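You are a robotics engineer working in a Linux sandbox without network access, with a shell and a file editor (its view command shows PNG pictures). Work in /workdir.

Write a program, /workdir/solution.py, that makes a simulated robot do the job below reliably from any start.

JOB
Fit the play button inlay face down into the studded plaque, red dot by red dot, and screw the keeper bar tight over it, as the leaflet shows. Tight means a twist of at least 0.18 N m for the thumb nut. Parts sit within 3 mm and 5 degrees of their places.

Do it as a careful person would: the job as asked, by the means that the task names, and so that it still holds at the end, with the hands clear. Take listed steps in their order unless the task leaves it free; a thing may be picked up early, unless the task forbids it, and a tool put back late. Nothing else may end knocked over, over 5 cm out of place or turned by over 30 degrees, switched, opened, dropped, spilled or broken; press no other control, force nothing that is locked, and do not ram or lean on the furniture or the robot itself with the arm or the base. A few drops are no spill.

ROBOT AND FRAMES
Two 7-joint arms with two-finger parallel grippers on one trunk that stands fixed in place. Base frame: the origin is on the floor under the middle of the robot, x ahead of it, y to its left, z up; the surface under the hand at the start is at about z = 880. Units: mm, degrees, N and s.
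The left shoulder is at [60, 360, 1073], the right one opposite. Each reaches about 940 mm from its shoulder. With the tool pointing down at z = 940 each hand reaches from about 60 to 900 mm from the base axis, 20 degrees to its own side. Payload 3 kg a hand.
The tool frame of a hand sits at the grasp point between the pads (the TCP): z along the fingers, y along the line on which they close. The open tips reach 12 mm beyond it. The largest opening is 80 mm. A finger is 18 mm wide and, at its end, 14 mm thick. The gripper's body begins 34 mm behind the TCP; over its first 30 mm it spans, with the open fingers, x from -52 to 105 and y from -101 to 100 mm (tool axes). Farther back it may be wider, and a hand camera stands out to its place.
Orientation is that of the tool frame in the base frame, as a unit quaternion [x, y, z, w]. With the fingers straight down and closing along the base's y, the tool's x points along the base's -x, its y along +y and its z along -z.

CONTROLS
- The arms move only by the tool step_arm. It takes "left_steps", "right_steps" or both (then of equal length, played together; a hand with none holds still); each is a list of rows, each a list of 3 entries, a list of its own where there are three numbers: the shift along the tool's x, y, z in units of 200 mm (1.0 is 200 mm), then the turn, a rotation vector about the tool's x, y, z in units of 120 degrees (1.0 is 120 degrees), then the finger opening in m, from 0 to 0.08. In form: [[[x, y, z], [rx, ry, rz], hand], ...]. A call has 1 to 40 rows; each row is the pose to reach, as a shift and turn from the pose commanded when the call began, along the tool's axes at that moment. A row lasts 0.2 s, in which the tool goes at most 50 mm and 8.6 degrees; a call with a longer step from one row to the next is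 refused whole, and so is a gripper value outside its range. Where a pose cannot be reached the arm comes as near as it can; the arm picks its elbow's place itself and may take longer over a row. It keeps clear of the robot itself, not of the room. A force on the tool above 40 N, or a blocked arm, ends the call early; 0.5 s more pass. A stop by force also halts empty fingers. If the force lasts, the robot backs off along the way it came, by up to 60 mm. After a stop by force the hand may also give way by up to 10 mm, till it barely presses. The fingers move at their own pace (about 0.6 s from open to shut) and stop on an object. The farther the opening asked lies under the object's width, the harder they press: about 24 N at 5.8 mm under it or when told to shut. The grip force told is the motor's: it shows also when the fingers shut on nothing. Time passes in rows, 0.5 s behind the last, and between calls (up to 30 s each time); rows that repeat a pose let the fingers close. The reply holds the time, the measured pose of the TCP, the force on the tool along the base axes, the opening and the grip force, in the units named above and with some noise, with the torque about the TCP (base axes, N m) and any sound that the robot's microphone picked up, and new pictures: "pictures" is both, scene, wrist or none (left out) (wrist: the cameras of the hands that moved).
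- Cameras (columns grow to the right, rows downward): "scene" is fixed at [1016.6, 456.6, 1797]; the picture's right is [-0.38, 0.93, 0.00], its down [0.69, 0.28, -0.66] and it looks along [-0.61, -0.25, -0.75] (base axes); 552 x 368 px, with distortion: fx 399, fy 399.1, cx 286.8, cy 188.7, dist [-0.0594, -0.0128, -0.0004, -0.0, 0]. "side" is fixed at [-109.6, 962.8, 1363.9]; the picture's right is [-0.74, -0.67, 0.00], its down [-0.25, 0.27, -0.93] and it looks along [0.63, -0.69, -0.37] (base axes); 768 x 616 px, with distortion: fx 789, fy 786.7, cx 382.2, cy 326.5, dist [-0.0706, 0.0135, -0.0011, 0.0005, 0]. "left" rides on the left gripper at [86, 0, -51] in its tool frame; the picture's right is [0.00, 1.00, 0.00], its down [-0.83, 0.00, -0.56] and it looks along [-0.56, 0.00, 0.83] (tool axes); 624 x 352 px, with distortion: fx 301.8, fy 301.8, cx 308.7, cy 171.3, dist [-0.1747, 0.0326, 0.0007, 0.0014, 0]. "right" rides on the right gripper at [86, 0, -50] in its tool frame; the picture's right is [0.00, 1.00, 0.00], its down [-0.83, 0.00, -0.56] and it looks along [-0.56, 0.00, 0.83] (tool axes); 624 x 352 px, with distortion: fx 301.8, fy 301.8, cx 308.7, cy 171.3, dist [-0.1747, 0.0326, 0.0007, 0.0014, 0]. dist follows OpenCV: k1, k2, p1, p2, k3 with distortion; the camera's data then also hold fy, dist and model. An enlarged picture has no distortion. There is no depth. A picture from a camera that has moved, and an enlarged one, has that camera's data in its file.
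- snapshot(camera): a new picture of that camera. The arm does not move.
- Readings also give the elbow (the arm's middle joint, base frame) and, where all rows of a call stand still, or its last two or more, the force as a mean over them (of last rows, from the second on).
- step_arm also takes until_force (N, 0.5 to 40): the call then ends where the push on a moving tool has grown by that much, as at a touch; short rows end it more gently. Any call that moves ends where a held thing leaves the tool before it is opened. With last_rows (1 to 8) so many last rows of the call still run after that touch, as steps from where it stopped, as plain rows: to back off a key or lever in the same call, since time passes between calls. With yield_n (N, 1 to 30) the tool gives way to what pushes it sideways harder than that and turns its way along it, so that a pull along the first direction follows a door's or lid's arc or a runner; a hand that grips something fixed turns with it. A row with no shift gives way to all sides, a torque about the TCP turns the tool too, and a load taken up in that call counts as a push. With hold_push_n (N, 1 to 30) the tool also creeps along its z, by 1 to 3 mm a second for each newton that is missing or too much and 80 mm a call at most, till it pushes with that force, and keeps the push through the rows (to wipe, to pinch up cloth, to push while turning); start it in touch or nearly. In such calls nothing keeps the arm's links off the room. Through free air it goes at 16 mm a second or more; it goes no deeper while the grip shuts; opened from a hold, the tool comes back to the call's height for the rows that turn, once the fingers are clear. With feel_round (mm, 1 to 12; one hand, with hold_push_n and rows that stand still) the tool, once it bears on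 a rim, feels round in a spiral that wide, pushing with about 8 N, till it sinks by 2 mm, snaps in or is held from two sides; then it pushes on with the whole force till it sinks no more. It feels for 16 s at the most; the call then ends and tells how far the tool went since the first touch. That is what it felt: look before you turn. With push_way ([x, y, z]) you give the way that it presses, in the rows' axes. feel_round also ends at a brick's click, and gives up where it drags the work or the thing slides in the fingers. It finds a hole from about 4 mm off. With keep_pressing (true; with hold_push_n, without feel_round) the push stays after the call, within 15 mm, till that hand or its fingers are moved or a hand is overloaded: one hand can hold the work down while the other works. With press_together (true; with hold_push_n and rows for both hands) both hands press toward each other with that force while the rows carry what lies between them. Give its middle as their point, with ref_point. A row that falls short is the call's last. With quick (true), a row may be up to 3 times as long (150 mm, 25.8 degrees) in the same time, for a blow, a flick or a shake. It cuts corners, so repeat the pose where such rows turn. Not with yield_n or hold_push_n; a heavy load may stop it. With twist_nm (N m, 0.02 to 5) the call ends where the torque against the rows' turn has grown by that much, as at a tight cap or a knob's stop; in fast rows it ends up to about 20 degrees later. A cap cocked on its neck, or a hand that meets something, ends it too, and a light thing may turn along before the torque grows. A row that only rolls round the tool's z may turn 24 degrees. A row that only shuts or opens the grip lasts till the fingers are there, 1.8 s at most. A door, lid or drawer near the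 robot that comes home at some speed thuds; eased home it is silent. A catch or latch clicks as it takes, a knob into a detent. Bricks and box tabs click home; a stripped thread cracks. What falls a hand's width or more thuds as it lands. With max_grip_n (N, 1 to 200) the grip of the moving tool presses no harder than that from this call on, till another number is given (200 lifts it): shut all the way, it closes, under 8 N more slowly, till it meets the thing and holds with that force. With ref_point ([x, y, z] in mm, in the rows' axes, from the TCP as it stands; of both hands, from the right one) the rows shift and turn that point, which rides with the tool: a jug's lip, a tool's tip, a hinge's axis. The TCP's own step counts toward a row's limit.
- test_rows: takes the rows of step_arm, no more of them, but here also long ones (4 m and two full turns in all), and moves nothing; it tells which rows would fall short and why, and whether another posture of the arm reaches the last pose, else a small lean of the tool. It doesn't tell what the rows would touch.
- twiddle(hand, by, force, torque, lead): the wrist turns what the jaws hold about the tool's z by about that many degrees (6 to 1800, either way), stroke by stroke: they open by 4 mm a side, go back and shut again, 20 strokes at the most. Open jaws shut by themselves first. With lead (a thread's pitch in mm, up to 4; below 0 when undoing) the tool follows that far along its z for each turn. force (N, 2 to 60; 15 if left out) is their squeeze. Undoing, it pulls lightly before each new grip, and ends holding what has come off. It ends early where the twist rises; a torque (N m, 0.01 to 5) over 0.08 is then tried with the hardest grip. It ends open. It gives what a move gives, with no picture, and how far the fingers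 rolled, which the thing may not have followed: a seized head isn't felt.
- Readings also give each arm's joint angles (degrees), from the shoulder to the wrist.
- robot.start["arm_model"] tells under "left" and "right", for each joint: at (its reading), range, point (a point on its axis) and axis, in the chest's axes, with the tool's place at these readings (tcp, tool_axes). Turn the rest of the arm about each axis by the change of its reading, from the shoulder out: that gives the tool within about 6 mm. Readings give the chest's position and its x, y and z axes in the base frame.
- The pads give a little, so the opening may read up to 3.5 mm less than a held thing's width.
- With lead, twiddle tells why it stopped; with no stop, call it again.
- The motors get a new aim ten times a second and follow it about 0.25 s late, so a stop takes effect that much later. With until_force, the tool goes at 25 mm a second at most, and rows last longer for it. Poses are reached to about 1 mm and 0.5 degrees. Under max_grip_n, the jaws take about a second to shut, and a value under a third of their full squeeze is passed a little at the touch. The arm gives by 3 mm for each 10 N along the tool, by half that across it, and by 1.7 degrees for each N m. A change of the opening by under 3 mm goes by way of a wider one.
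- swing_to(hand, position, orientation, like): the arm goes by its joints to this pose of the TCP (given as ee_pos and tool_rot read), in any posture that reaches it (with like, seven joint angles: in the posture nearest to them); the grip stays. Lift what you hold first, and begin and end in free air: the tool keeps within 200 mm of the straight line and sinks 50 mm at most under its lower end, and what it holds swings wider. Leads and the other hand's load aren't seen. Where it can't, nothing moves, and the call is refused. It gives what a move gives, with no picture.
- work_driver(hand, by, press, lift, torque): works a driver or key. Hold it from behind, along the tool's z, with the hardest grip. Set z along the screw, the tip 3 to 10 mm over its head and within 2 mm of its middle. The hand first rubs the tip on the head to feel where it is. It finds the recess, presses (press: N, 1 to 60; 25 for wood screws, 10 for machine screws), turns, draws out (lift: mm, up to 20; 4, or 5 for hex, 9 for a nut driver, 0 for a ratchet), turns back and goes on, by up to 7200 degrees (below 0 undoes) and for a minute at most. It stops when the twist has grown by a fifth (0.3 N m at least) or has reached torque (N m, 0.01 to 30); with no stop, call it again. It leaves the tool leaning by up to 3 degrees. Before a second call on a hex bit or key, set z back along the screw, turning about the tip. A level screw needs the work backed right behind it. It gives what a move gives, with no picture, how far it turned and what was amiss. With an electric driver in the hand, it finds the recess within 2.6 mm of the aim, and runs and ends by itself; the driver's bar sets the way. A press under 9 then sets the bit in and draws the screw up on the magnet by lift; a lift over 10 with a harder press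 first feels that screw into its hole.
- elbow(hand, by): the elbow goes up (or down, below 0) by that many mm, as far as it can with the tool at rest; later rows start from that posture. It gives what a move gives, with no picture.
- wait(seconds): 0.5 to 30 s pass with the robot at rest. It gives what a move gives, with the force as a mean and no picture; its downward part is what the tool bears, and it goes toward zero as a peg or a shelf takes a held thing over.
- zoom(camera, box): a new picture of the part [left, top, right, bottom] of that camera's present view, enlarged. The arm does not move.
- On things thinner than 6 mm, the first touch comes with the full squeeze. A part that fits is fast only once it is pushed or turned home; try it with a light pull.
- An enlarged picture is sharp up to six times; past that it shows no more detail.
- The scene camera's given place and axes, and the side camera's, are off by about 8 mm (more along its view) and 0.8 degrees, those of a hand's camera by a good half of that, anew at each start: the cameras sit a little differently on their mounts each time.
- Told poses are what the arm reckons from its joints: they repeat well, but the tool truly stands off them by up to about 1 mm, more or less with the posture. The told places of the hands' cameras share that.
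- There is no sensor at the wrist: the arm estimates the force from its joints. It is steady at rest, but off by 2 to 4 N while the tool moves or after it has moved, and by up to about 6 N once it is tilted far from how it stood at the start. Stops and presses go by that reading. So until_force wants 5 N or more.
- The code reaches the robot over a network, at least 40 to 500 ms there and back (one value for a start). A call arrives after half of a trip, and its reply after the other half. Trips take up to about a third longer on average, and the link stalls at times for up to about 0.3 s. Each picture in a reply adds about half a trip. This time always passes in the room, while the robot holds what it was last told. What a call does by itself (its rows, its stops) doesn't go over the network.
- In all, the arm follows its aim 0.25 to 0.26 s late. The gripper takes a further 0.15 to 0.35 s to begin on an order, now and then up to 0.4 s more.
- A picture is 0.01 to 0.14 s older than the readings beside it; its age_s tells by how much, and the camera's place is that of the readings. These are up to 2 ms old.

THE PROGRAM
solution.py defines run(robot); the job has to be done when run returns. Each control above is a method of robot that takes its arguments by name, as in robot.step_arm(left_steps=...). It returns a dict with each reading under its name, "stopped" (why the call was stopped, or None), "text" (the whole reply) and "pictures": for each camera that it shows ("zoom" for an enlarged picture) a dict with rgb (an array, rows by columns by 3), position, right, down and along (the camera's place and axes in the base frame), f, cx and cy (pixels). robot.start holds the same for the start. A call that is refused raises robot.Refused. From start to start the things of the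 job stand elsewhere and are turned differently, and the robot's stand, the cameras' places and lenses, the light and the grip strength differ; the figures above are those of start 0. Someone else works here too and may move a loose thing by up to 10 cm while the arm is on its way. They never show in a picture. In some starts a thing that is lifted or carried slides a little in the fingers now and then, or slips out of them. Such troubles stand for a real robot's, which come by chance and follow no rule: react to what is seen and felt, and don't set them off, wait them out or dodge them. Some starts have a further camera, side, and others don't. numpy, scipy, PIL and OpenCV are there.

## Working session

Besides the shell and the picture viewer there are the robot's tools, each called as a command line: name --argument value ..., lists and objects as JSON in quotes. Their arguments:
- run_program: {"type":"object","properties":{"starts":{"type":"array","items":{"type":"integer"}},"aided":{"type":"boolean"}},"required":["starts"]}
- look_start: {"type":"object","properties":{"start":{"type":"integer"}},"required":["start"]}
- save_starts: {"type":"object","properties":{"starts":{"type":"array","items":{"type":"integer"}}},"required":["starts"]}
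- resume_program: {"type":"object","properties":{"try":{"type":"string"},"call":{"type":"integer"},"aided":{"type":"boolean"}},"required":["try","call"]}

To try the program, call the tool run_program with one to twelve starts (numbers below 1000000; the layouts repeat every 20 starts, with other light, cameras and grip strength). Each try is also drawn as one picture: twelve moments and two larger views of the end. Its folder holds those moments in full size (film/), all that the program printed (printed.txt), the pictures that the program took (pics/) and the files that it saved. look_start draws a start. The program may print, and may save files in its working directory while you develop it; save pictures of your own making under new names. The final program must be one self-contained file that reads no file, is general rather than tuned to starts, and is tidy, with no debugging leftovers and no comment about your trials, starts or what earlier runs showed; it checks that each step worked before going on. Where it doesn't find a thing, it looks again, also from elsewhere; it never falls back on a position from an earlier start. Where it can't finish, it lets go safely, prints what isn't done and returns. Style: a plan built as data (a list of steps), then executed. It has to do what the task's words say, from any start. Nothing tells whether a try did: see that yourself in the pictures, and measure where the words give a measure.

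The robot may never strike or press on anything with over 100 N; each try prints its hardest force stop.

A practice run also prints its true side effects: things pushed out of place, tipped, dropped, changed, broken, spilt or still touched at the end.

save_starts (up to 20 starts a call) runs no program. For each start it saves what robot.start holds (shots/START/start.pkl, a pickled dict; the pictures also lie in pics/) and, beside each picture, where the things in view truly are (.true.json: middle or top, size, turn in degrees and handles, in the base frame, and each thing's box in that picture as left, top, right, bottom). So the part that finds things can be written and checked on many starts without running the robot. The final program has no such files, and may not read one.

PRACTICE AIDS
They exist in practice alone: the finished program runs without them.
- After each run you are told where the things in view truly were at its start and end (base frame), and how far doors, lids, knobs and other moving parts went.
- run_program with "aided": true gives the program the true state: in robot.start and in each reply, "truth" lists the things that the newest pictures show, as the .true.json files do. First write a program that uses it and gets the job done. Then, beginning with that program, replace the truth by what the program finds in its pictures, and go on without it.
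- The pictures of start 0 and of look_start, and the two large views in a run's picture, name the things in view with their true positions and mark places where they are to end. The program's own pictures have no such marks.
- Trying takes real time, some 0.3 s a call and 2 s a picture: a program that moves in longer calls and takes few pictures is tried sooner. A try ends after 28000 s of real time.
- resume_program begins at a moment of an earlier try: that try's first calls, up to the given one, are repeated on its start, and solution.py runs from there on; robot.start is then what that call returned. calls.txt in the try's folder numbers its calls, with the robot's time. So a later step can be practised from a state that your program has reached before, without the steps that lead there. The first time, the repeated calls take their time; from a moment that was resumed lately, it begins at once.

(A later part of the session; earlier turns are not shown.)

```bash
cd /workdir && grep -v "TRUE" runs/010_start0/dbg.txt | cut -c1-230 | head -190
```

```text
1 find_plaque>move l 2.2 [480.1, 400.7, 1250.3] yaw -0 tl 0 Fz 0.2 op 80.2 0.1 j7 -2 ["left joints allow a turn about the tool's z of: [270.0, -130.0]"]
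2 find_plaque>travel>move r 4.1 [580.8, -58.6, 1284.9] yaw -0 tl 15 Fz -0.5 op 80.2 0.0 j7 33 ["right joints allow a turn about the tool's z of: [90.0, -250.0]"]
   scan plaque [(1.18, [582.0, 18.0], 0)]
## done: find the plaque
4 calibrate>travel>move r 7.1 [574.6, 16.8, 1095.2] yaw 16 tl 0 Fz -0.1 op 80.2 0.0 j7 23 ["right joints allow a turn about the tool's z of: [100.0, -240.0]"]
6 calibrate>travel>move r 9.1 [569.7, 9.7, 1026.5] yaw 36 tl 18 Fz 1.6 op 80.2 0.0 j7 4 ["right joints allow a turn about the tool's z of: [120.0, -240.0]"]
8 calibrate>travel>move r 12.8 [559.7, 47.6, 1017.0] yaw 126 tl 8 Fz 0.7 op 80.2 0.1 j7 -73 ["right joints allow a turn about the tool's z of: [200.0, -150.0]"]
   scan plaque [(1.05, [582.0, 20.0], 0)]
   FIT1 c9 calibrate plaque [579.3  19.4 914.4] yaw 0.1 tilt 0.0 q 0.91 s 544
## done: measure it with the right camera
10 calibrate>use>park>travel>move r 18.0 [479.5, -99.4, 1250.3] yaw -0 tl 0 Fz -1.3 op 80.2 0.1 j7 28 ["right joints allow a turn about the tool's z of: [90.0, -240.0]"]
11 calibrate>use>park>move r 20.2 [479.9, -399.9, 1250.4] yaw -0 tl 0 Fz 0.6 op 80.2 0.1 j7 -4 ["right joints allow a turn about the tool's z of: [130.0, -270.0]"]
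12 calibrate>use>move l 22.6 [479.9, 99.7, 1250.1] yaw -0 tl 0 Fz -1.5 op 80.2 0.1 j7 29 ["left joints allow a turn about the tool's z of: [240.0, -90.0]"]
13 calibrate>travel>move l 24.4 [571.7, 21.2, 1094.8] yaw -13 tl 0 Fz -1.1 op 80.2 0.1 j7 22 ["left joints allow a turn about the tool's z of: [230.0, -100.0]"]
15 calibrate>travel>move l 26.3 [566.4, 27.6, 1027.0] yaw -33 tl 18 Fz -0.6 op 80.2 0.0 j7 2 ["left joints allow a turn about the tool's z of: [210.0, -120.0]"]
17 calibrate>travel>move l 30.1 [558.8, -11.4, 1017.3] yaw -123 tl 8 Fz -1.0 op 80.2 0.1 j7 -75 ["left joints allow a turn about the tool's z of: [140.0, -200.0]"]
   scan plaque [(1.04, [577.0, 23.0], 0)]
   FIT2 c18 calibrate plaque [579.   19.9 913.6] yaw -0.1 tilt 0.1 q 0.93 s 565
## done: measure it with the left camera
19 install>find>survey>travel>move l 35.8 [603.8, 149.7, 1197.5] yaw -0 tl 20 Fz -0.1 op 80.2 0.1 j7 21 ["left joints allow a turn about the tool's z of: [240.0, -100.0]"]
   scan thumb nut [(1.12, [554.0, -233.0], 0), (1.1, [462.0, -225.0], 0), (0.38, [804.0, 163.0], 0)]
   scan inlay [(1.45, [554.0, 197.0], 90), (0.8, [590.0, 21.0], 75), (0.67, [726.0, 267.0], -90)]
   scan keeper bar [(1.76, [566.0, -97.0], 0), (1.06, [436.0, -127.0], 93), (0.93, [436.0, -21.0], 90)]
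21 install>find>inspect>travel>move l 41.9 [577.2, 221.1, 1024.7] yaw -18 tl 12 Fz 0.2 op 80.2 0.1 j7 -2 ["left joints allow a turn about the tool's z of: [210.0, -120.0]"]
   scan inlay [(1.29, [558.0, 193.0], 90)]
23 install>find>inspect>travel>move l 43.5 [605.6, 147.8, 1024.5] yaw -18 tl 12 Fz -0.1 op 80.2 0.1 j7 5 ["left joints allow a turn about the tool's z of: [220.0, -120.0]"]
   scan inlay [(1.29, [556.0, 199.0], 90)]
   FIT3 c24 install>find>inspect inlay [554.1 194.9 907.8] yaw 89.9 tilt 0.5 q 0.92 s 138
25 install>pick>travel>move l 47.3 [554.1, 195.6, 971.4] yaw -90 tl 0 Fz -0.1 op 66.1 0.1 j7 -71 ["left joints allow a turn about the tool's z of: [130.0, -190.0]"]
26 install>pick>feel l 49.7 [553.7, 195.4, 932.1] yaw -90 tl 0 Fz 0.5 op 66.1 0.1 j7 -70 ["left joints allow a turn about the tool's z of: [140.0, -190.0]"]
   FIT4 c27 install>pick>confirm inlay [554.2 194.6 908. ] yaw 89.9 tilt 0.1 q 0.92 s 75
28 install>pick>settle>move l 51.0 [553.8, 195.3, 932.2] yaw -90 tl 0 Fz 0.7 op 66.1 0.1 j7 -70 ["left joints allow a turn about the tool's z of: [140.0, -190.0]"]
29 install>pick>settle>move l 52.0 [554.3, 194.3, 932.4] yaw -90 tl 0 Fz 0.7 op 66.1 0.1 j7 -70 ["left joints allow a turn about the tool's z of: [140.0, -190.0]"]
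30 install>pick>feel l 54.2 [554.5, 193.8, 916.9] yaw -90 tl 0 Fz -0.2 op 66.1 0.0 j7 -69 ["left joints allow a turn about the tool's z of: [140.0, -190.0]"]
   FIT5 c31 install>pick>confirm inlay [554.3 194.6 907.9] yaw 89.9 tilt 0.1 q 0.92 s 75
32 install>pick>take>fingers l 56.5 [554.6, 193.9, 917.0] yaw -90 tl 0 Fz -0.9 op 53.6 23.8 j7 -69 ["left joints allow a turn about the tool's z of: [140.0, -190.0]"]
33 install>pick>move l 57.7 [554.5, 193.7, 928.7] yaw -90 tl 0 Fz -1.5 op 53.6 23.3 j7 -69 ["left joints allow a turn about the tool's z of: [140.0, -190.0]"]
34 install>pick>travel>move l 58.9 [554.3, 193.7, 971.2] yaw -90 tl 0 Fz -1.3 op 53.6 24.0 j7 -70 ["left joints allow a turn about the tool's z of: [130.0, -190.0]"]
   FIT6 c35 install>measure_load inlay [553.9 194.3 962. ] yaw 89.9 tilt 0.1 q 0.83 s 62
36 install>insert>travel>move l 61.3 [579.5, 19.1, 970.8] yaw -90 tl 0 Fz -0.4 op 53.6 24.2 j7 -52 ["left joints allow a turn about the tool's z of: [180.0, -180.0]"]
   FIT7 c37 install>insert>measure_load inlay [578.9  19.8 961.7] yaw 89.9 tilt 0.1 q 0.83 s 61
   FIT8 c38 install>insert>measure_plaque plaque [579.1  19.4 914.1] yaw -0.1 tilt 0.1 q 0.93 s 101
39 install>insert>settle>move l 63.6 [579.4, 19.2, 933.0] yaw -90 tl 0 Fz 0.8 op 53.6 23.8 j7 -51 ["left joints allow a turn about the tool's z of: [180.0, -180.0]"]
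40 install>insert>settle>move l 64.6 [580.2, 18.2, 932.6] yaw -90 tl 0 Fz -0.6 op 53.6 24.0 j7 -50 ["left joints allow a turn about the tool's z of: [180.0, -180.0]"]
41 install>insert>settle>move l 65.6 [579.9, 19.3, 933.6] yaw -90 tl 0 Fz -0.9 op 53.6 24.4 j7 -51 ["left joints allow a turn about the tool's z of: [180.0, -180.0]"]
42 install>insert>feel l 68.9 [579.3, 18.7, 918.8] yaw -90 tl 0 Fz -0.2 op 53.6 24.2 j7 -50 ["left joints allow a turn about the tool's z of: [180.0, -180.0]", "stopped in row 13 (left hand): the force on the tool changed by as mu
43 install>insert>fingers l 70.1 [579.4, 18.8, 918.9] yaw -90 tl 0 Fz -0.2 op 56.6 0.1 j7 -50 ["left joints allow a turn about the tool's z of: [180.0, -180.0]"]
44 install>insert>travel>move l 72.0 [579.5, 19.0, 972.1] yaw -90 tl 0 Fz -1.5 op 58.5 0.1 j7 -51 ["left joints allow a turn about the tool's z of: [180.0, -180.0]"]
   FIT9 c45 install>measure_plaque plaque [578.4  20.  913.9] yaw -0.1 tilt 0.1 q 0.64 s 103
   FIT10 c46 install>measure_seat inlay [578.5  19.7 909.6] yaw 90.0 tilt 0.2 q 0.80 s 60
## done: fit the inlay into the pocket
47 install>find>survey>use>park>travel>move l 75.9 [479.5, 100.1, 1250.1] yaw -0 tl 0 Fz -1.6 op 58.5 0.1 j7 29 ["left joints allow a turn about the tool's z of: [240.0, -90.0]"]
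48 install>find>survey>use>park>move l 78.1 [479.2, 400.5, 1250.5] yaw -0 tl 0 Fz -0.2 op 58.5 0.0 j7 -3 ["left joints allow a turn about the tool's z of: [270.0, -130.0]"]
49 install>find>survey>use>move r 80.5 [480.0, -98.8, 1250.7] yaw -0 tl 0 Fz 0.2 op 80.2 0.0 j7 28 ["right joints allow a turn about the tool's z of: [90.0, -240.0]"]
50 install>find>survey>travel>move r 82.0 [604.2, -109.4, 1199.3] yaw 0 tl 20 Fz -0.4 op 80.2 0.1 j7 27 ["right joints allow a turn about the tool's z of: [90.0, -260.0]"]
   scan thumb nut [(1.13, [556.0, -238.0], 0), (1.07, [462.0, -228.0], 0), (0.36, [692.0, 16.0], 0)]
   scan keeper bar [(1.81, [568.0, -98.0], 0), (1.04, [438.0, -50.0], 93), (0.92, [764.0, 214.0], 0)]
52 install>find>inspect>travel>move r 85.5 [581.5, -66.6, 1045.0] yaw -3 tl 12 Fz 0.6 op 80.2 0.1 j7 32 ["right joints allow a turn about the tool's z of: [90.0, -270.0]"]
   scan keeper bar [(1.89, [568.0, -98.0], 0)]
54 install>find>inspect>travel>move r 87.5 [628.7, -129.0, 1045.5] yaw -3 tl 12 Fz -0.9 op 80.2 0.1 j7 25 ["right joints allow a turn about the tool's z of: [100.0, -260.0]"]
   scan keeper bar [(1.54, [572.0, -98.0], 0)]
   FIT11 c55 install>find>inspect keeper bar [567.3 -96.7 900.2] yaw -0.9 tilt 0.3 q 0.93 s 122
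56 install>pick>travel>move r 90.9 [567.1, -96.3, 972.9] yaw -1 tl 0 Fz 0.8 op 31.5 0.0 j7 31 ["right joints allow a turn about the tool's z of: [90.0, -270.0]"]
57 install>pick>feel r 93.7 [567.6, -95.7, 923.5] yaw -1 tl 0 Fz 1.9 op 31.5 0.0 j7 33 ["right joints allow a turn about the tool's z of: [90.0, -270.0]"]
   FIT12 c58 install>pick>confirm keeper bar [569.6 -96.6 900.4] yaw -1.5 tilt 0.4 q 0.15 s -17
## the keeper bar is no longer where it was; trying again
59 install>let_go r 95.9 [567.3, -95.8, 973.0] yaw -1 tl 0 Fz -0.5 op 31.5 0.0 j7 32 ["right joints allow a turn about the tool's z of: [90.0, -270.0]"]
60 install>find>survey>travel>move r 98.0 [604.0, -109.9, 1198.7] yaw -0 tl 20 Fz -1.7 op 31.5 0.0 j7 27 ["right joints allow a turn about the tool's z of: [90.0, -260.0]"]
   scan thumb nut [(1.11, [556.0, -238.0], 0), (1.06, [462.0, -228.0], 0), (0.36, [692.0, 16.0], 0)]
   scan keeper bar [(1.82, [550.0, -174.0], 144), (1.15, [554.0, -60.0], 0), (1.06, [438.0, -144.0], 90)]
62 install>find>inspect>travel>move r 102.8 [541.6, -141.3, 1045.1] yaw 36 tl 12 Fz 1.8 op 31.5 0.0 j7 -8 ["right joints allow a turn about the tool's z of: [120.0, -200.0]"]
   scan keeper bar [(1.89, [552.0, -174.0], 144)]
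64 install>find>inspect>travel>move r 104.9 [617.8, -160.2, 1044.5] yaw 35 tl 12 Fz 0.2 op 31.5 0.1 j7 -11 ["right joints allow a turn about the tool's z of: [130.0, -220.0]"]
   scan keeper bar [(1.83, [550.0, -174.0], 144)]
   FIT13 c65 install>find>inspect keeper bar [ 550.7 -174.3  900.4] yaw 143.1 tilt 0.9 q 0.83 s 150
66 install>pick>travel>move r 109.7 [551.1, -173.2, 972.7] yaw -37 tl 0 Fz 0.0 op 31.5 0.1 j7 58 ["right joints allow a turn about the tool's z of: [60.0, -260.0]"]
67 install>pick>feel r 112.5 [551.4, -173.2, 923.6] yaw -37 tl 0 Fz 2.0 op 31.5 0.1 j7 60 ["right joints allow a turn about the tool's z of: [60.0, -300.0]"]
   FIT14 c68 install>pick>confirm keeper bar [ 550.4 -174.   900.5] yaw 143.0 tilt 0.8 q 0.90 s 70
69 install>pick>settle>move r 113.8 [551.4, -173.2, 923.7] yaw -37 tl 0 Fz 1.7 op 31.5 0.0 j7 60 ["right joints allow a turn about the tool's z of: [60.0, -300.0]"]
70 install>pick>settle>move r 114.8 [549.8, -173.8, 923.7] yaw -37 tl 0 Fz 0.9 op 31.5 0.0 j7 60 ["right joints allow a turn about the tool's z of: [60.0, -300.0]"]
71 install>pick>settle>move r 115.8 [549.8, -173.7, 923.7] yaw -37 tl 0 Fz 0.9 op 31.5 0.1 j7 60 ["right joints allow a turn about the tool's z of: [60.0, -300.0]"]
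72 install>pick>feel r 117.8 [549.6, -173.8, 910.2] yaw -37 tl 0 Fz 1.1 op 31.5 0.0 j7 60 ["right joints allow a turn about the tool's z of: [60.0, -300.0]"]
   FIT15 c73 install>pick>confirm keeper bar [ 550.4 -174.1  900.5] yaw 143.1 tilt 0.8 q 0.92 s 52
74 install>pick>take>fingers r 119.5 [549.6, -173.8, 910.4] yaw -37 tl 0 Fz 0.9 op 19.0 23.6 j7 60 ["right joints allow a turn about the tool's z of: [60.0, -300.0]"]
75 install>pick>move r 120.7 [550.6, -174.4, 922.1] yaw -37 tl 0 Fz 0.0 op 19.0 24.3 j7 60 ["right joints allow a turn about the tool's z of: [60.0, -300.0]"]
76 install>pick>travel>move r 121.9 [550.2, -174.3, 972.8] yaw -37 tl 0 Fz -1.1 op 19.0 24.0 j7 58 ["right joints allow a turn about the tool's z of: [60.0, -260.0]"]
   FIT16 c77 install>measure_load keeper bar [ 550.4 -175.2  962.3] yaw 143.1 tilt 0.3 q 0.85 s 43
78 install>insert>travel>move r 126.6 [578.8, 19.4, 973.3] yaw 90 tl 0 Fz 0.3 op 19.0 23.6 j7 -45 ["right joints allow a turn about the tool's z of: [170.0, -180.0]"]
   FIT17 c79 install>insert>measure_load keeper bar [578.7  19.7 964.3] yaw -90.3 tilt 1.6 q 0.67 s 29
   FIT18 c80 install>insert>measure_plaque plaque [578.7  19.5 914.5] yaw 0.2 tilt 0.0 q 0.93 s 96
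81 install>insert>settle>move r 128.4 [579.8, 20.2, 959.8] yaw 91 tl 1 Fz 1.4 op 19.0 24.0 j7 -44 ["right joints allow a turn about the tool's z of: [170.0, -180.0]"]
82 install>insert>settle>move r 129.4 [578.4, 19.3, 959.5] yaw 91 tl 1 Fz 0.6 op 19.0 23.6 j7 -44 ["right joints allow a turn about the tool's z of: [170.0, -180.0]"]
83 install>insert>settle>move r 130.4 [578.4, 19.6, 958.3] yaw 91 tl 1 Fz 1.1 op 19.0 23.7 j7 -44 ["right joints allow a turn about the tool's z of: [170.0, -180.0]"]
84 install>insert>feel r 135.3 [578.8, 20.5, 931.5] yaw 91 tl 1 Fz 1.3 op 19.0 23.8 j7 -43 ["right joints allow a turn about the tool's z of: [170.0, -180.0]", "stopped in row 21 (right hand): the force on the tool changed by as m
85 install>insert>fingers r 136.8 [578.5, 19.3, 931.6] yaw 91 tl 1 Fz 1.1 op 31.9 0.1 j7 -43 ["right joints allow a turn about the tool's z of: [170.0, -180.0]"]
86 install>insert>travel>move r 137.8 [579.1, 20.0, 972.5] yaw 91 tl 1 Fz 0.2 op 31.9 0.0 j7 -44 ["right joints allow a turn about the tool's z of: [170.0, -180.0]"]
   FIT19 c87 install>measure_plaque plaque [578.7  19.3 914.7] yaw 0.3 tilt 0.0 q 0.90 s 96
   FIT20 c88 install>measure_seat keeper bar [578.1  19.6 920.8] yaw 90.7 tilt 0.3 q 0.75 s 52
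## done: lay the keeper bar over the studs
89 install>find>survey>travel>move r 142.1 [603.7, -108.4, 1199.1] yaw -0 tl 20 Fz -0.6 op 31.9 0.1 j7 27 ["right joints allow a turn about the tool's z of: [90.0, -260.0]"]
   scan thumb nut [(1.13, [556.0, -238.0], 0), (1.07, [462.0, -228.0], 0), (0.36, [692.0, 16.0], 0)]
91 install>find>inspect>travel>move r 145.2 [539.3, -206.1, 1007.9] yaw 59 tl 12 Fz 0.7 op 31.9 0.0 j7 -33 ["right joints allow a turn about the tool's z of: [150.0, -170.0]"]
   scan thumb nut [(1.21, [558.0, -236.0], 0)]
93 install>find>inspect>travel>move r 146.5 [616.5, -194.2, 1007.0] yaw 59 tl 13 Fz 0.3 op 31.9 0.0 j7 -33 ["right joints allow a turn about the tool's z of: [150.0, -180.0]"]
   scan thumb nut [(1.08, [554.0, -236.0], 0)]
   FIT21 c94 install>find>inspect thumb nut [ 554.2 -236.5  902. ] yaw -0.0 tilt 0.5 q 0.87 s 77
   FIT22 c94 install>find>inspect thumb nut [ 554.3 -236.4  905.3] yaw 0.0 tilt 176.5 q 0.53 s 48
95 install>pick>travel>move r 153.2 [553.6, -236.9, 975.6] yaw -75 tl 1 Fz 1.3 op 38.0 0.1 j7 90 ["right joints allow a turn about the tool's z of: [20.0, -290.0]"]
## the right arm falls short; trying again
96 install>let_go r 154.0 [553.6, -236.8, 975.5] yaw -75 tl 1 Fz 1.6 op 38.0 0.1 j7 90 ["right joints allow a turn about the tool's z of: [20.0, -290.0]"]
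97 install>find>survey>travel>move r 157.2 [604.6, -110.3, 1197.8] yaw 0 tl 20 Fz -0.8 op 38.0 0.1 j7 26 ["right joints allow a turn about the tool's z of: [90.0, -260.0]"]
   scan thumb nut [(1.12, [556.0, -238.0], 0), (1.08, [462.0, -228.0], 0), (0.37, [754.0, 20.0], 0)]
99 install>find>inspect>travel>move r 160.3 [539.6, -205.7, 1005.6] yaw 59 tl 12 Fz 1.0 op 38.0 0.1 j7 -34 ["right joints allow a turn about the tool's z of: [150.0, -170.0]"]
   scan thumb nut [(1.23, [558.0, -236.0], 0)]
101 install>find>inspect>travel>move r 161.7 [617.0, -194.3, 1005.0] yaw 59 tl 12 Fz 0.0 op 38.0 0.1 j7 -33 ["right joints allow a turn about the tool's z of: [150.0, -180.0]"]
   scan thumb nut [(1.09, [554.0, -236.0], 0)]
   FIT23 c102 install>find>inspect thumb nut [ 554.3 -236.7  902.1] yaw -179.8 tilt 1.1 q 0.84 s 73
   FIT24 c102 install>find>inspect thumb nut [ 554.3 -236.7  905.8] yaw -179.8 tilt 177.6 q 0.53 s 45
103 install>pick>travel>move r 168.1 [554.8, -236.9, 972.7] yaw -75 tl 0 Fz -0.4 op 38.0 0.0 j7 89 ["right joints allow a turn about the tool's z of: [30.0, -290.0]"]
104 install>pick>feel r 170.8 [554.5, -236.4, 926.9] yaw -75 tl 0 Fz 1.7 op 38.0 0.1 j7 90 ["right joints allow a turn about the tool's z of: [30.0, -300.0]"]
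   FIT25 c105 install>pick>confirm thumb nut [ 554.4 -236.6  902. ] yaw -179.8 tilt 1.0 q 0.82 s 40
106 install>pick>settle>move r 172.2 [554.4, -236.5, 927.0] yaw -75 tl 0 Fz 1.6 op 38.0 0.0 j7 90 ["right joints allow a turn about the tool's z of: [30.0, -300.0]"]
107 install>pick>feel r 174.4 [554.5, -236.2, 911.4] yaw -75 tl 0 Fz 2.4 op 38.0 0.1 j7 90 ["right joints allow a turn about the tool's z of: [30.0, -340.0]"]
   FIT26 c108 install>pick>confirm thumb nut [ 554.6 -236.5  902. ] yaw -179.8 tilt 0.9 q 0.81 s 39
109 install>pick>take>fingers r 176.1 [554.6, -236.1, 911.5] yaw -75 tl 0 Fz 2.0 op 25.1 24.2 j7 90 ["right joints allow a turn about the tool's z of: [30.0, -340.0]"]
110 install>pick>move r 177.3 [554.1, -236.4, 923.4] yaw -75 tl 0 Fz -1.2 op 25.1 23.7 j7 90 ["right joints allow a turn about the tool's z of: [30.0, -300.0]"]
111 install>pick>travel>move r 178.6 [553.9, -236.2, 972.5] yaw -75 tl 0 Fz -0.7 op 25.1 23.9 j7 89 ["right joints allow a turn about the tool's z of: [30.0, -290.0]"]
   FIT27 c112 install>measure_load thumb nut [ 553.8 -237.6  962.3] yaw -75.1 tilt 0.3 q 0.75 s 33
113 install>insert>travel>move r 183.9 [578.4, -38.8, 972.6] yaw 90 tl 0 Fz 0.3 op 25.1 24.0 j7 -51 ["right joints allow a turn about the tool's z of: [180.0, -180.0]"]
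114 install>insert>travel>move r 184.7 [578.5, -38.8, 972.8] yaw 90 tl 0 Fz 0.3 op 25.1 24.1 j7 -51 ["right joints allow a turn about the tool's z of: [180.0, -180.0]"]
   FIT28 c115 install>insert>measure_load thumb nut [578.3 -39.  962.7] yaw 90.2 tilt 0.1 q 0.63 s 25
   FIT29 c115 install>insert>measure_load thumb nut [578.3 -39.9 963.3] yaw 90.1 tilt 1.1 q 0.66 s 27
   FIT30 c116 install>insert>measure_plaque plaque [578.5  19.4 914.6] yaw 0.3 tilt 0.0 q 0.94 s 49
117 install>insert>settle>move r 187.1 [579.0, -36.5, 961.6] yaw 90 tl 1 Fz 1.3 op 25.1 24.1 j7 -51 ["right joints allow a turn about the tool's z of: [180.0, -180.0]"]
118 install>insert>feel r 190.2 [579.0, -36.7, 947.0] yaw 90 tl 1 Fz 2.5 op 25.1 24.7 j7 -51 ["right joints allow a turn about the tool's z of: [180.0, -180.0]", "stopped in row 12 (right hand): the force on the tool changed by as
119 install>insert>fingers r 191.7 [579.0, -36.8, 947.0] yaw 90 tl 1 Fz 2.2 op 34.2 0.1 j7 -51 ["right joints allow a turn about the tool's z of: [180.0, -180.0]"]
120 install>insert>travel>move r 192.7 [578.8, -36.3, 973.3] yaw 90 tl 1 Fz 0.1 op 34.2 0.1 j7 -52 ["right joints allow a turn about the tool's z of: [180.0, -180.0]"]
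   FIT31 c121 install>measure_plaque plaque [578.2  19.3 914.5] yaw 0.3 tilt 0.0 q 0.92 s 53
   FIT32 c122 install>measure_seat thumb nut [578.6 -37.7 937.3] yaw 0.3 tilt 0.2 q 0.83 s 40
## done: put a nut on the right stud
123 run_down>gap>travel>move r 194.4 [578.9, -37.6, 972.5] yaw 90 tl 0 Fz 0.3 op 34.2 0.2 j7 -51 ["right joints allow a turn about the tool's z of: [180.0, -180.0]"]
   FIT33 c124 run_down>gap>measure_plaque plaque [578.5  19.5 914.5] yaw 0.2 tilt 0.0 q 0.91 s 50
   FIT34 c125 run_down>gap>measure_seat thumb nut [578.7 -37.5 937.5] yaw 0.2 tilt 0.1 q 0.83 s 41
126 run_down>screw>travel>move r 199.0 [579.1, -37.2, 972.9] yaw -153 tl 0 Fz 1.4 op 34.2 0.1 j7 -162 ["right joints allow a turn about the tool's z of: [290.0, -70.0]"]
127 run_down>screw>settle>move r 200.0 [578.9, -37.1, 962.6] yaw -153 tl 0 Fz 1.8 op 34.2 0.0 j7 -162 ["right joints allow a turn about the tool's z of: [290.0, -70.0]"]
128 run_down>screw>settle>move r 201.0 [579.0, -37.2, 962.8] yaw -153 tl 0 Fz 1.9 op 34.2 0.0 j7 -162 ["right joints allow a turn about the tool's z of: [290.0, -70.0]"]
129 run_down>screw>settle>move r 201.8 [578.3, -38.5, 963.9] yaw -153 tl 0 Fz 0.8 op 34.2 0.0 j7 -162 ["right joints allow a turn about the tool's z of: [290.0, -70.0]"]
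130 run_down>screw>feel r 203.4 [578.2, -37.6, 948.0] yaw -153 tl 0 Fz 1.4 op 34.2 0.0 j7 -161 ["right joints allow a turn about the tool's z of: [300.0, -70.0]"]
131 run_down>screw>take>fingers r 204.6 [578.2, -37.5, 948.0] yaw -153 tl 0 Fz 1.3 op 24.7 24.2 j7 -161 ["right joints allow a turn about the tool's z of: [300.0, -70.0]"]
132 run_down>screw>roll r 207.7 [579.1, -38.1, 947.4] yaw 24 tl 0 Fz 1.1 op 24.3 24.3 j7 12 ["right joints allow a turn about the tool's z of: [110.0, -250.0]", 'stopped in row 9 (right hand): the torque grew by the amount asked; 
133 run_down>screw>fingers r 209.2 [579.1, -38.1, 947.4] yaw 24 tl 0 Fz 0.8 op 34.2 0.1 j7 12 ["right joints allow a turn about the tool's z of: [110.0, -250.0]"]
134 run_down>screw>travel>move r 210.2 [579.4, -37.9, 972.3] yaw 24 tl 0 Fz 0.5 op 34.2 0.1 j7 12 ["right joints allow a turn about the tool's z of: [110.0, -250.0]"]
135 run_down>gap>travel>move r 212.9 [578.9, -37.6, 972.6] yaw 90 tl 0 Fz 0.5 op 34.2 0.0 j7 -52 ["right joints allow a turn about the tool's z of: [180.0, -180.0]"]
   FIT35 c136 run_down>gap>measure_plaque plaque [578.4  18.5 914.4] yaw 0.1 tilt 0.0 q 0.92 s 52
   FIT36 c137 run_down>gap>measure_seat thumb nut [578.5 -38.5 936.6] yaw 0.1 tilt 0.1 q 0.83 s 40
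138 run_down>screw>travel>move r 217.4 [579.0, -38.1, 972.4] yaw -153 tl 0 Fz 0.5 op 34.2 0.1 j7 -164 ["right joints allow a turn about the tool's z of: [290.0, -70.0]"]
139 run_down>screw>settle>move r 218.6 [578.4, -38.3, 962.6] yaw -153 tl 0 Fz 1.5 op 34.2 0.1 j7 -163 ["right joints allow a turn about the tool's z of: [290.0, -70.0]"]
140 run_down>screw>feel r 220.2 [578.5, -38.3, 946.2] yaw -153 tl 0 Fz 1.2 op 34.2 0.1 j7 -162 ["right joints allow a turn about the tool's z of: [300.0, -70.0]"]
141 run_down>screw>take>fingers r 221.4 [578.5, -38.3, 946.1] yaw -153 tl 0 Fz 1.4 op 24.3 24.4 j7 -162 ["right joints allow a turn about the tool's z of: [300.0, -70.0]"]
142 run_down>screw>roll r 224.4 [579.3, -38.6, 945.4] yaw -53 tl 0 Fz 1.4 op 24.3 23.9 j7 86 ["right joints allow a turn about the tool's z of: [40.0, -330.0]"]
143 run_down>screw>fingers r 225.7 [578.5, -39.0, 945.5] yaw -53 tl 0 Fz 1.3 op 34.2 0.1 j7 85 ["right joints allow a turn about the tool's z of: [40.0, -330.0]"]
144 run_down>screw>roll r 228.8 [579.0, -38.6, 945.7] yaw -153 tl 0 Fz 0.0 op 34.2 0.1 j7 -163 ["right joints allow a turn about the tool's z of: [300.0, -70.0]"]
145 run_down>screw>settle>move r 229.6 [579.0, -38.4, 945.5] yaw -153 tl 0 Fz 0.2 op 34.2 0.1 j7 -162 ["right joints allow a turn about the tool's z of: [300.0, -70.0]"]
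146 run_down>screw>settle>move r 230.6 [578.1, -38.8, 945.6] yaw -153 tl 0 Fz 0.2 op 34.2 0.3 j7 -162 ["right joints allow a turn about the tool's z of: [300.0, -70.0]"]
147 run_down>screw>settle>move r 231.6 [578.1, -38.7, 945.5] yaw -153 tl 0 Fz 0.3 op 34.2 0.0 j7 -162 ["right joints allow a turn about the tool's z of: [300.0, -70.0]"]
148 run_down>screw>take>fingers r 232.6 [577.9, -38.4, 945.6] yaw -153 tl 0 Fz 0.2 op 25.1 23.6 j7 -162 ["right joints allow a turn about the tool's z of: [300.0, -70.0]"]
149 run_down>screw>roll r 235.6 [579.0, -38.1, 944.7] yaw -53 tl 0 Fz 0.8 op 24.3 24.4 j7 86 ["right joints allow a turn about the tool's z of: [40.0, -330.0]"]
150 run_down>screw>fingers r 236.8 [578.3, -38.7, 944.8] yaw -53 tl 0 Fz -0.1 op 34.2 0.1 j7 86 ["right joints allow a turn about the tool's z of: [40.0, -330.0]"]
151 run_down>screw>roll r 239.8 [577.9, -38.2, 944.0] yaw -153 tl 0 Fz -0.1 op 34.2 0.0 j7 -162 ["right joints allow a turn about the tool's z of: [300.0, -70.0]"]
152 run_down>screw>settle>move r 240.8 [578.1, -38.3, 945.0] yaw -153 tl 0 Fz -0.5 op 34.2 0.0 j7 -162 ["right joints allow a turn about the tool's z of: [300.0, -70.0]"]
153 run_down>screw>settle>move r 241.8 [578.7, -38.6, 944.3] yaw -153 tl 0 Fz -0.7 op 34.2 0.1 j7 -162 ["right joints allow a turn about the tool's z of: [300.0, -70.0]"]
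154 run_down>screw>take>fingers r 243.0 [578.5, -38.1, 944.3] yaw -153 tl 0 Fz -0.4 op 25.1 23.7 j7 -162 ["right joints allow a turn about the tool's z of: [300.0, -70.0]"]
155 run_down>screw>roll r 244.6 [579.0, -38.4, 944.1] yaw 127 tl 0 Fz 1.7 op 24.3 24.0 j7 -87 ["right joints allow a turn about the tool's z of: [220.0, -150.0]", 'stopped in row 5 (right hand): the torque grew by the amount asked
156 run_down>screw>fingers r 245.8 [579.0, -38.4, 944.1] yaw 127 tl 0 Fz 1.3 op 34.2 0.1 j7 -87 ["right joints allow a turn about the tool's z of: [220.0, -150.0]"]
157 run_down>screw>travel>move r 246.8 [579.4, -38.5, 972.5] yaw 127 tl 0 Fz 0.3 op 34.2 0.0 j7 -88 ["right joints allow a turn about the tool's z of: [210.0, -150.0]"]
158 run_down>gap>travel>move r 248.6 [578.7, -38.7, 971.9] yaw 90 tl 0 Fz -0.1 op 34.2 0.2 j7 -52 ["right joints allow a turn about the tool's z of: [180.0, -180.0]"]
   FIT37 c159 run_down>gap>measure_plaque plaque [578.2  18.3 914.4] yaw 0.1 tilt 0.0 q 0.86 s 49
   FIT38 c160 run_down>gap>measure_seat thumb nut [578.3 -38.7 935.2] yaw 0.1 tilt 0.2 q 0.82 s 40
161 run_down>screw>travel>move r 253.2 [578.5, -39.0, 972.3] yaw -154 tl 0 Fz 0.4 op 34.2 0.1 j7 -164 ["right joints allow a turn about the tool's z of: [290.0, -70.0]"]
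162 run_down>screw>settle>move r 254.4 [578.8, -39.0, 960.4] yaw -154 tl 0 Fz 1.9 op 34.2 0.1 j7 -163 ["right joints allow a turn about the tool's z of: [300.0, -70.0]"]
163 run_down>screw>settle>move r 255.4 [578.5, -38.2, 960.4] yaw -154 tl 0 Fz 1.4 op 34.2 0.0 j7 -163 ["right joints allow a turn about the tool's z of: [290.0, -70.0]"]
164 run_down>screw>settle>move r 256.4 [577.5, -38.6, 961.5] yaw -154 tl 0 Fz 1.2 op 34.2 0.1 j7 -163 ["right joints allow a turn about the tool's z of: [290.0, -70.0]"]
165 run_down>screw>feel r 258.1 [577.7, -39.3, 945.1] yaw -154 tl 0 Fz 1.5 op 34.2 0.2 j7 -162 ["right joints allow a turn about the tool's z of: [300.0, -70.0]"]
166 run_down>screw>take>fingers r 259.2 [577.5, -38.7, 945.1] yaw -154 tl 0 Fz 1.3 op 24.7 23.9 j7 -162 ["right joints allow a turn about the tool's z of: [300.0, -70.0]"]
167 run_down>screw>roll r 262.7 [579.3, -38.8, 944.5] yaw -54 tl 0 Fz 1.0 op 24.3 24.2 j7 86 ["right joints allow a turn about the tool's z of: [40.0, -330.0]"]
168 run_down>screw>fingers r 264.3 [579.4, -38.8, 944.5] yaw -54 tl 0 Fz 0.7 op 34.2 0.0 j7 86 ["right joints allow a turn about the tool's z of: [40.0, -330.0]"]
169 run_down>screw>roll r 267.3 [577.7, -39.1, 944.5] yaw -153 tl 0 Fz 0.1 op 34.2 0.1 j7 -163 ["right joints allow a turn about the tool's z of: [300.0, -70.0]"]
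170 run_down>screw>settle>move r 268.3 [578.6, -38.7, 943.6] yaw -153 tl 0 Fz 0.5 op 34.2 0.2 j7 -163 ["right joints allow a turn about the tool's z of: [300.0, -70.0]"]
171 run_down>screw>take>fingers r 269.5 [578.4, -38.3, 943.6] yaw -153 tl 0 Fz 0.3 op 25.1 23.9 j7 -163 ["right joints allow a turn about the tool's z of: [300.0, -70.0]"]
172 run_down>screw>roll r 272.5 [578.3, -37.6, 942.9] yaw -54 tl 0 Fz 0.8 op 24.3 24.2 j7 86 ["right joints allow a turn about the tool's z of: [40.0, -330.0]"]
```

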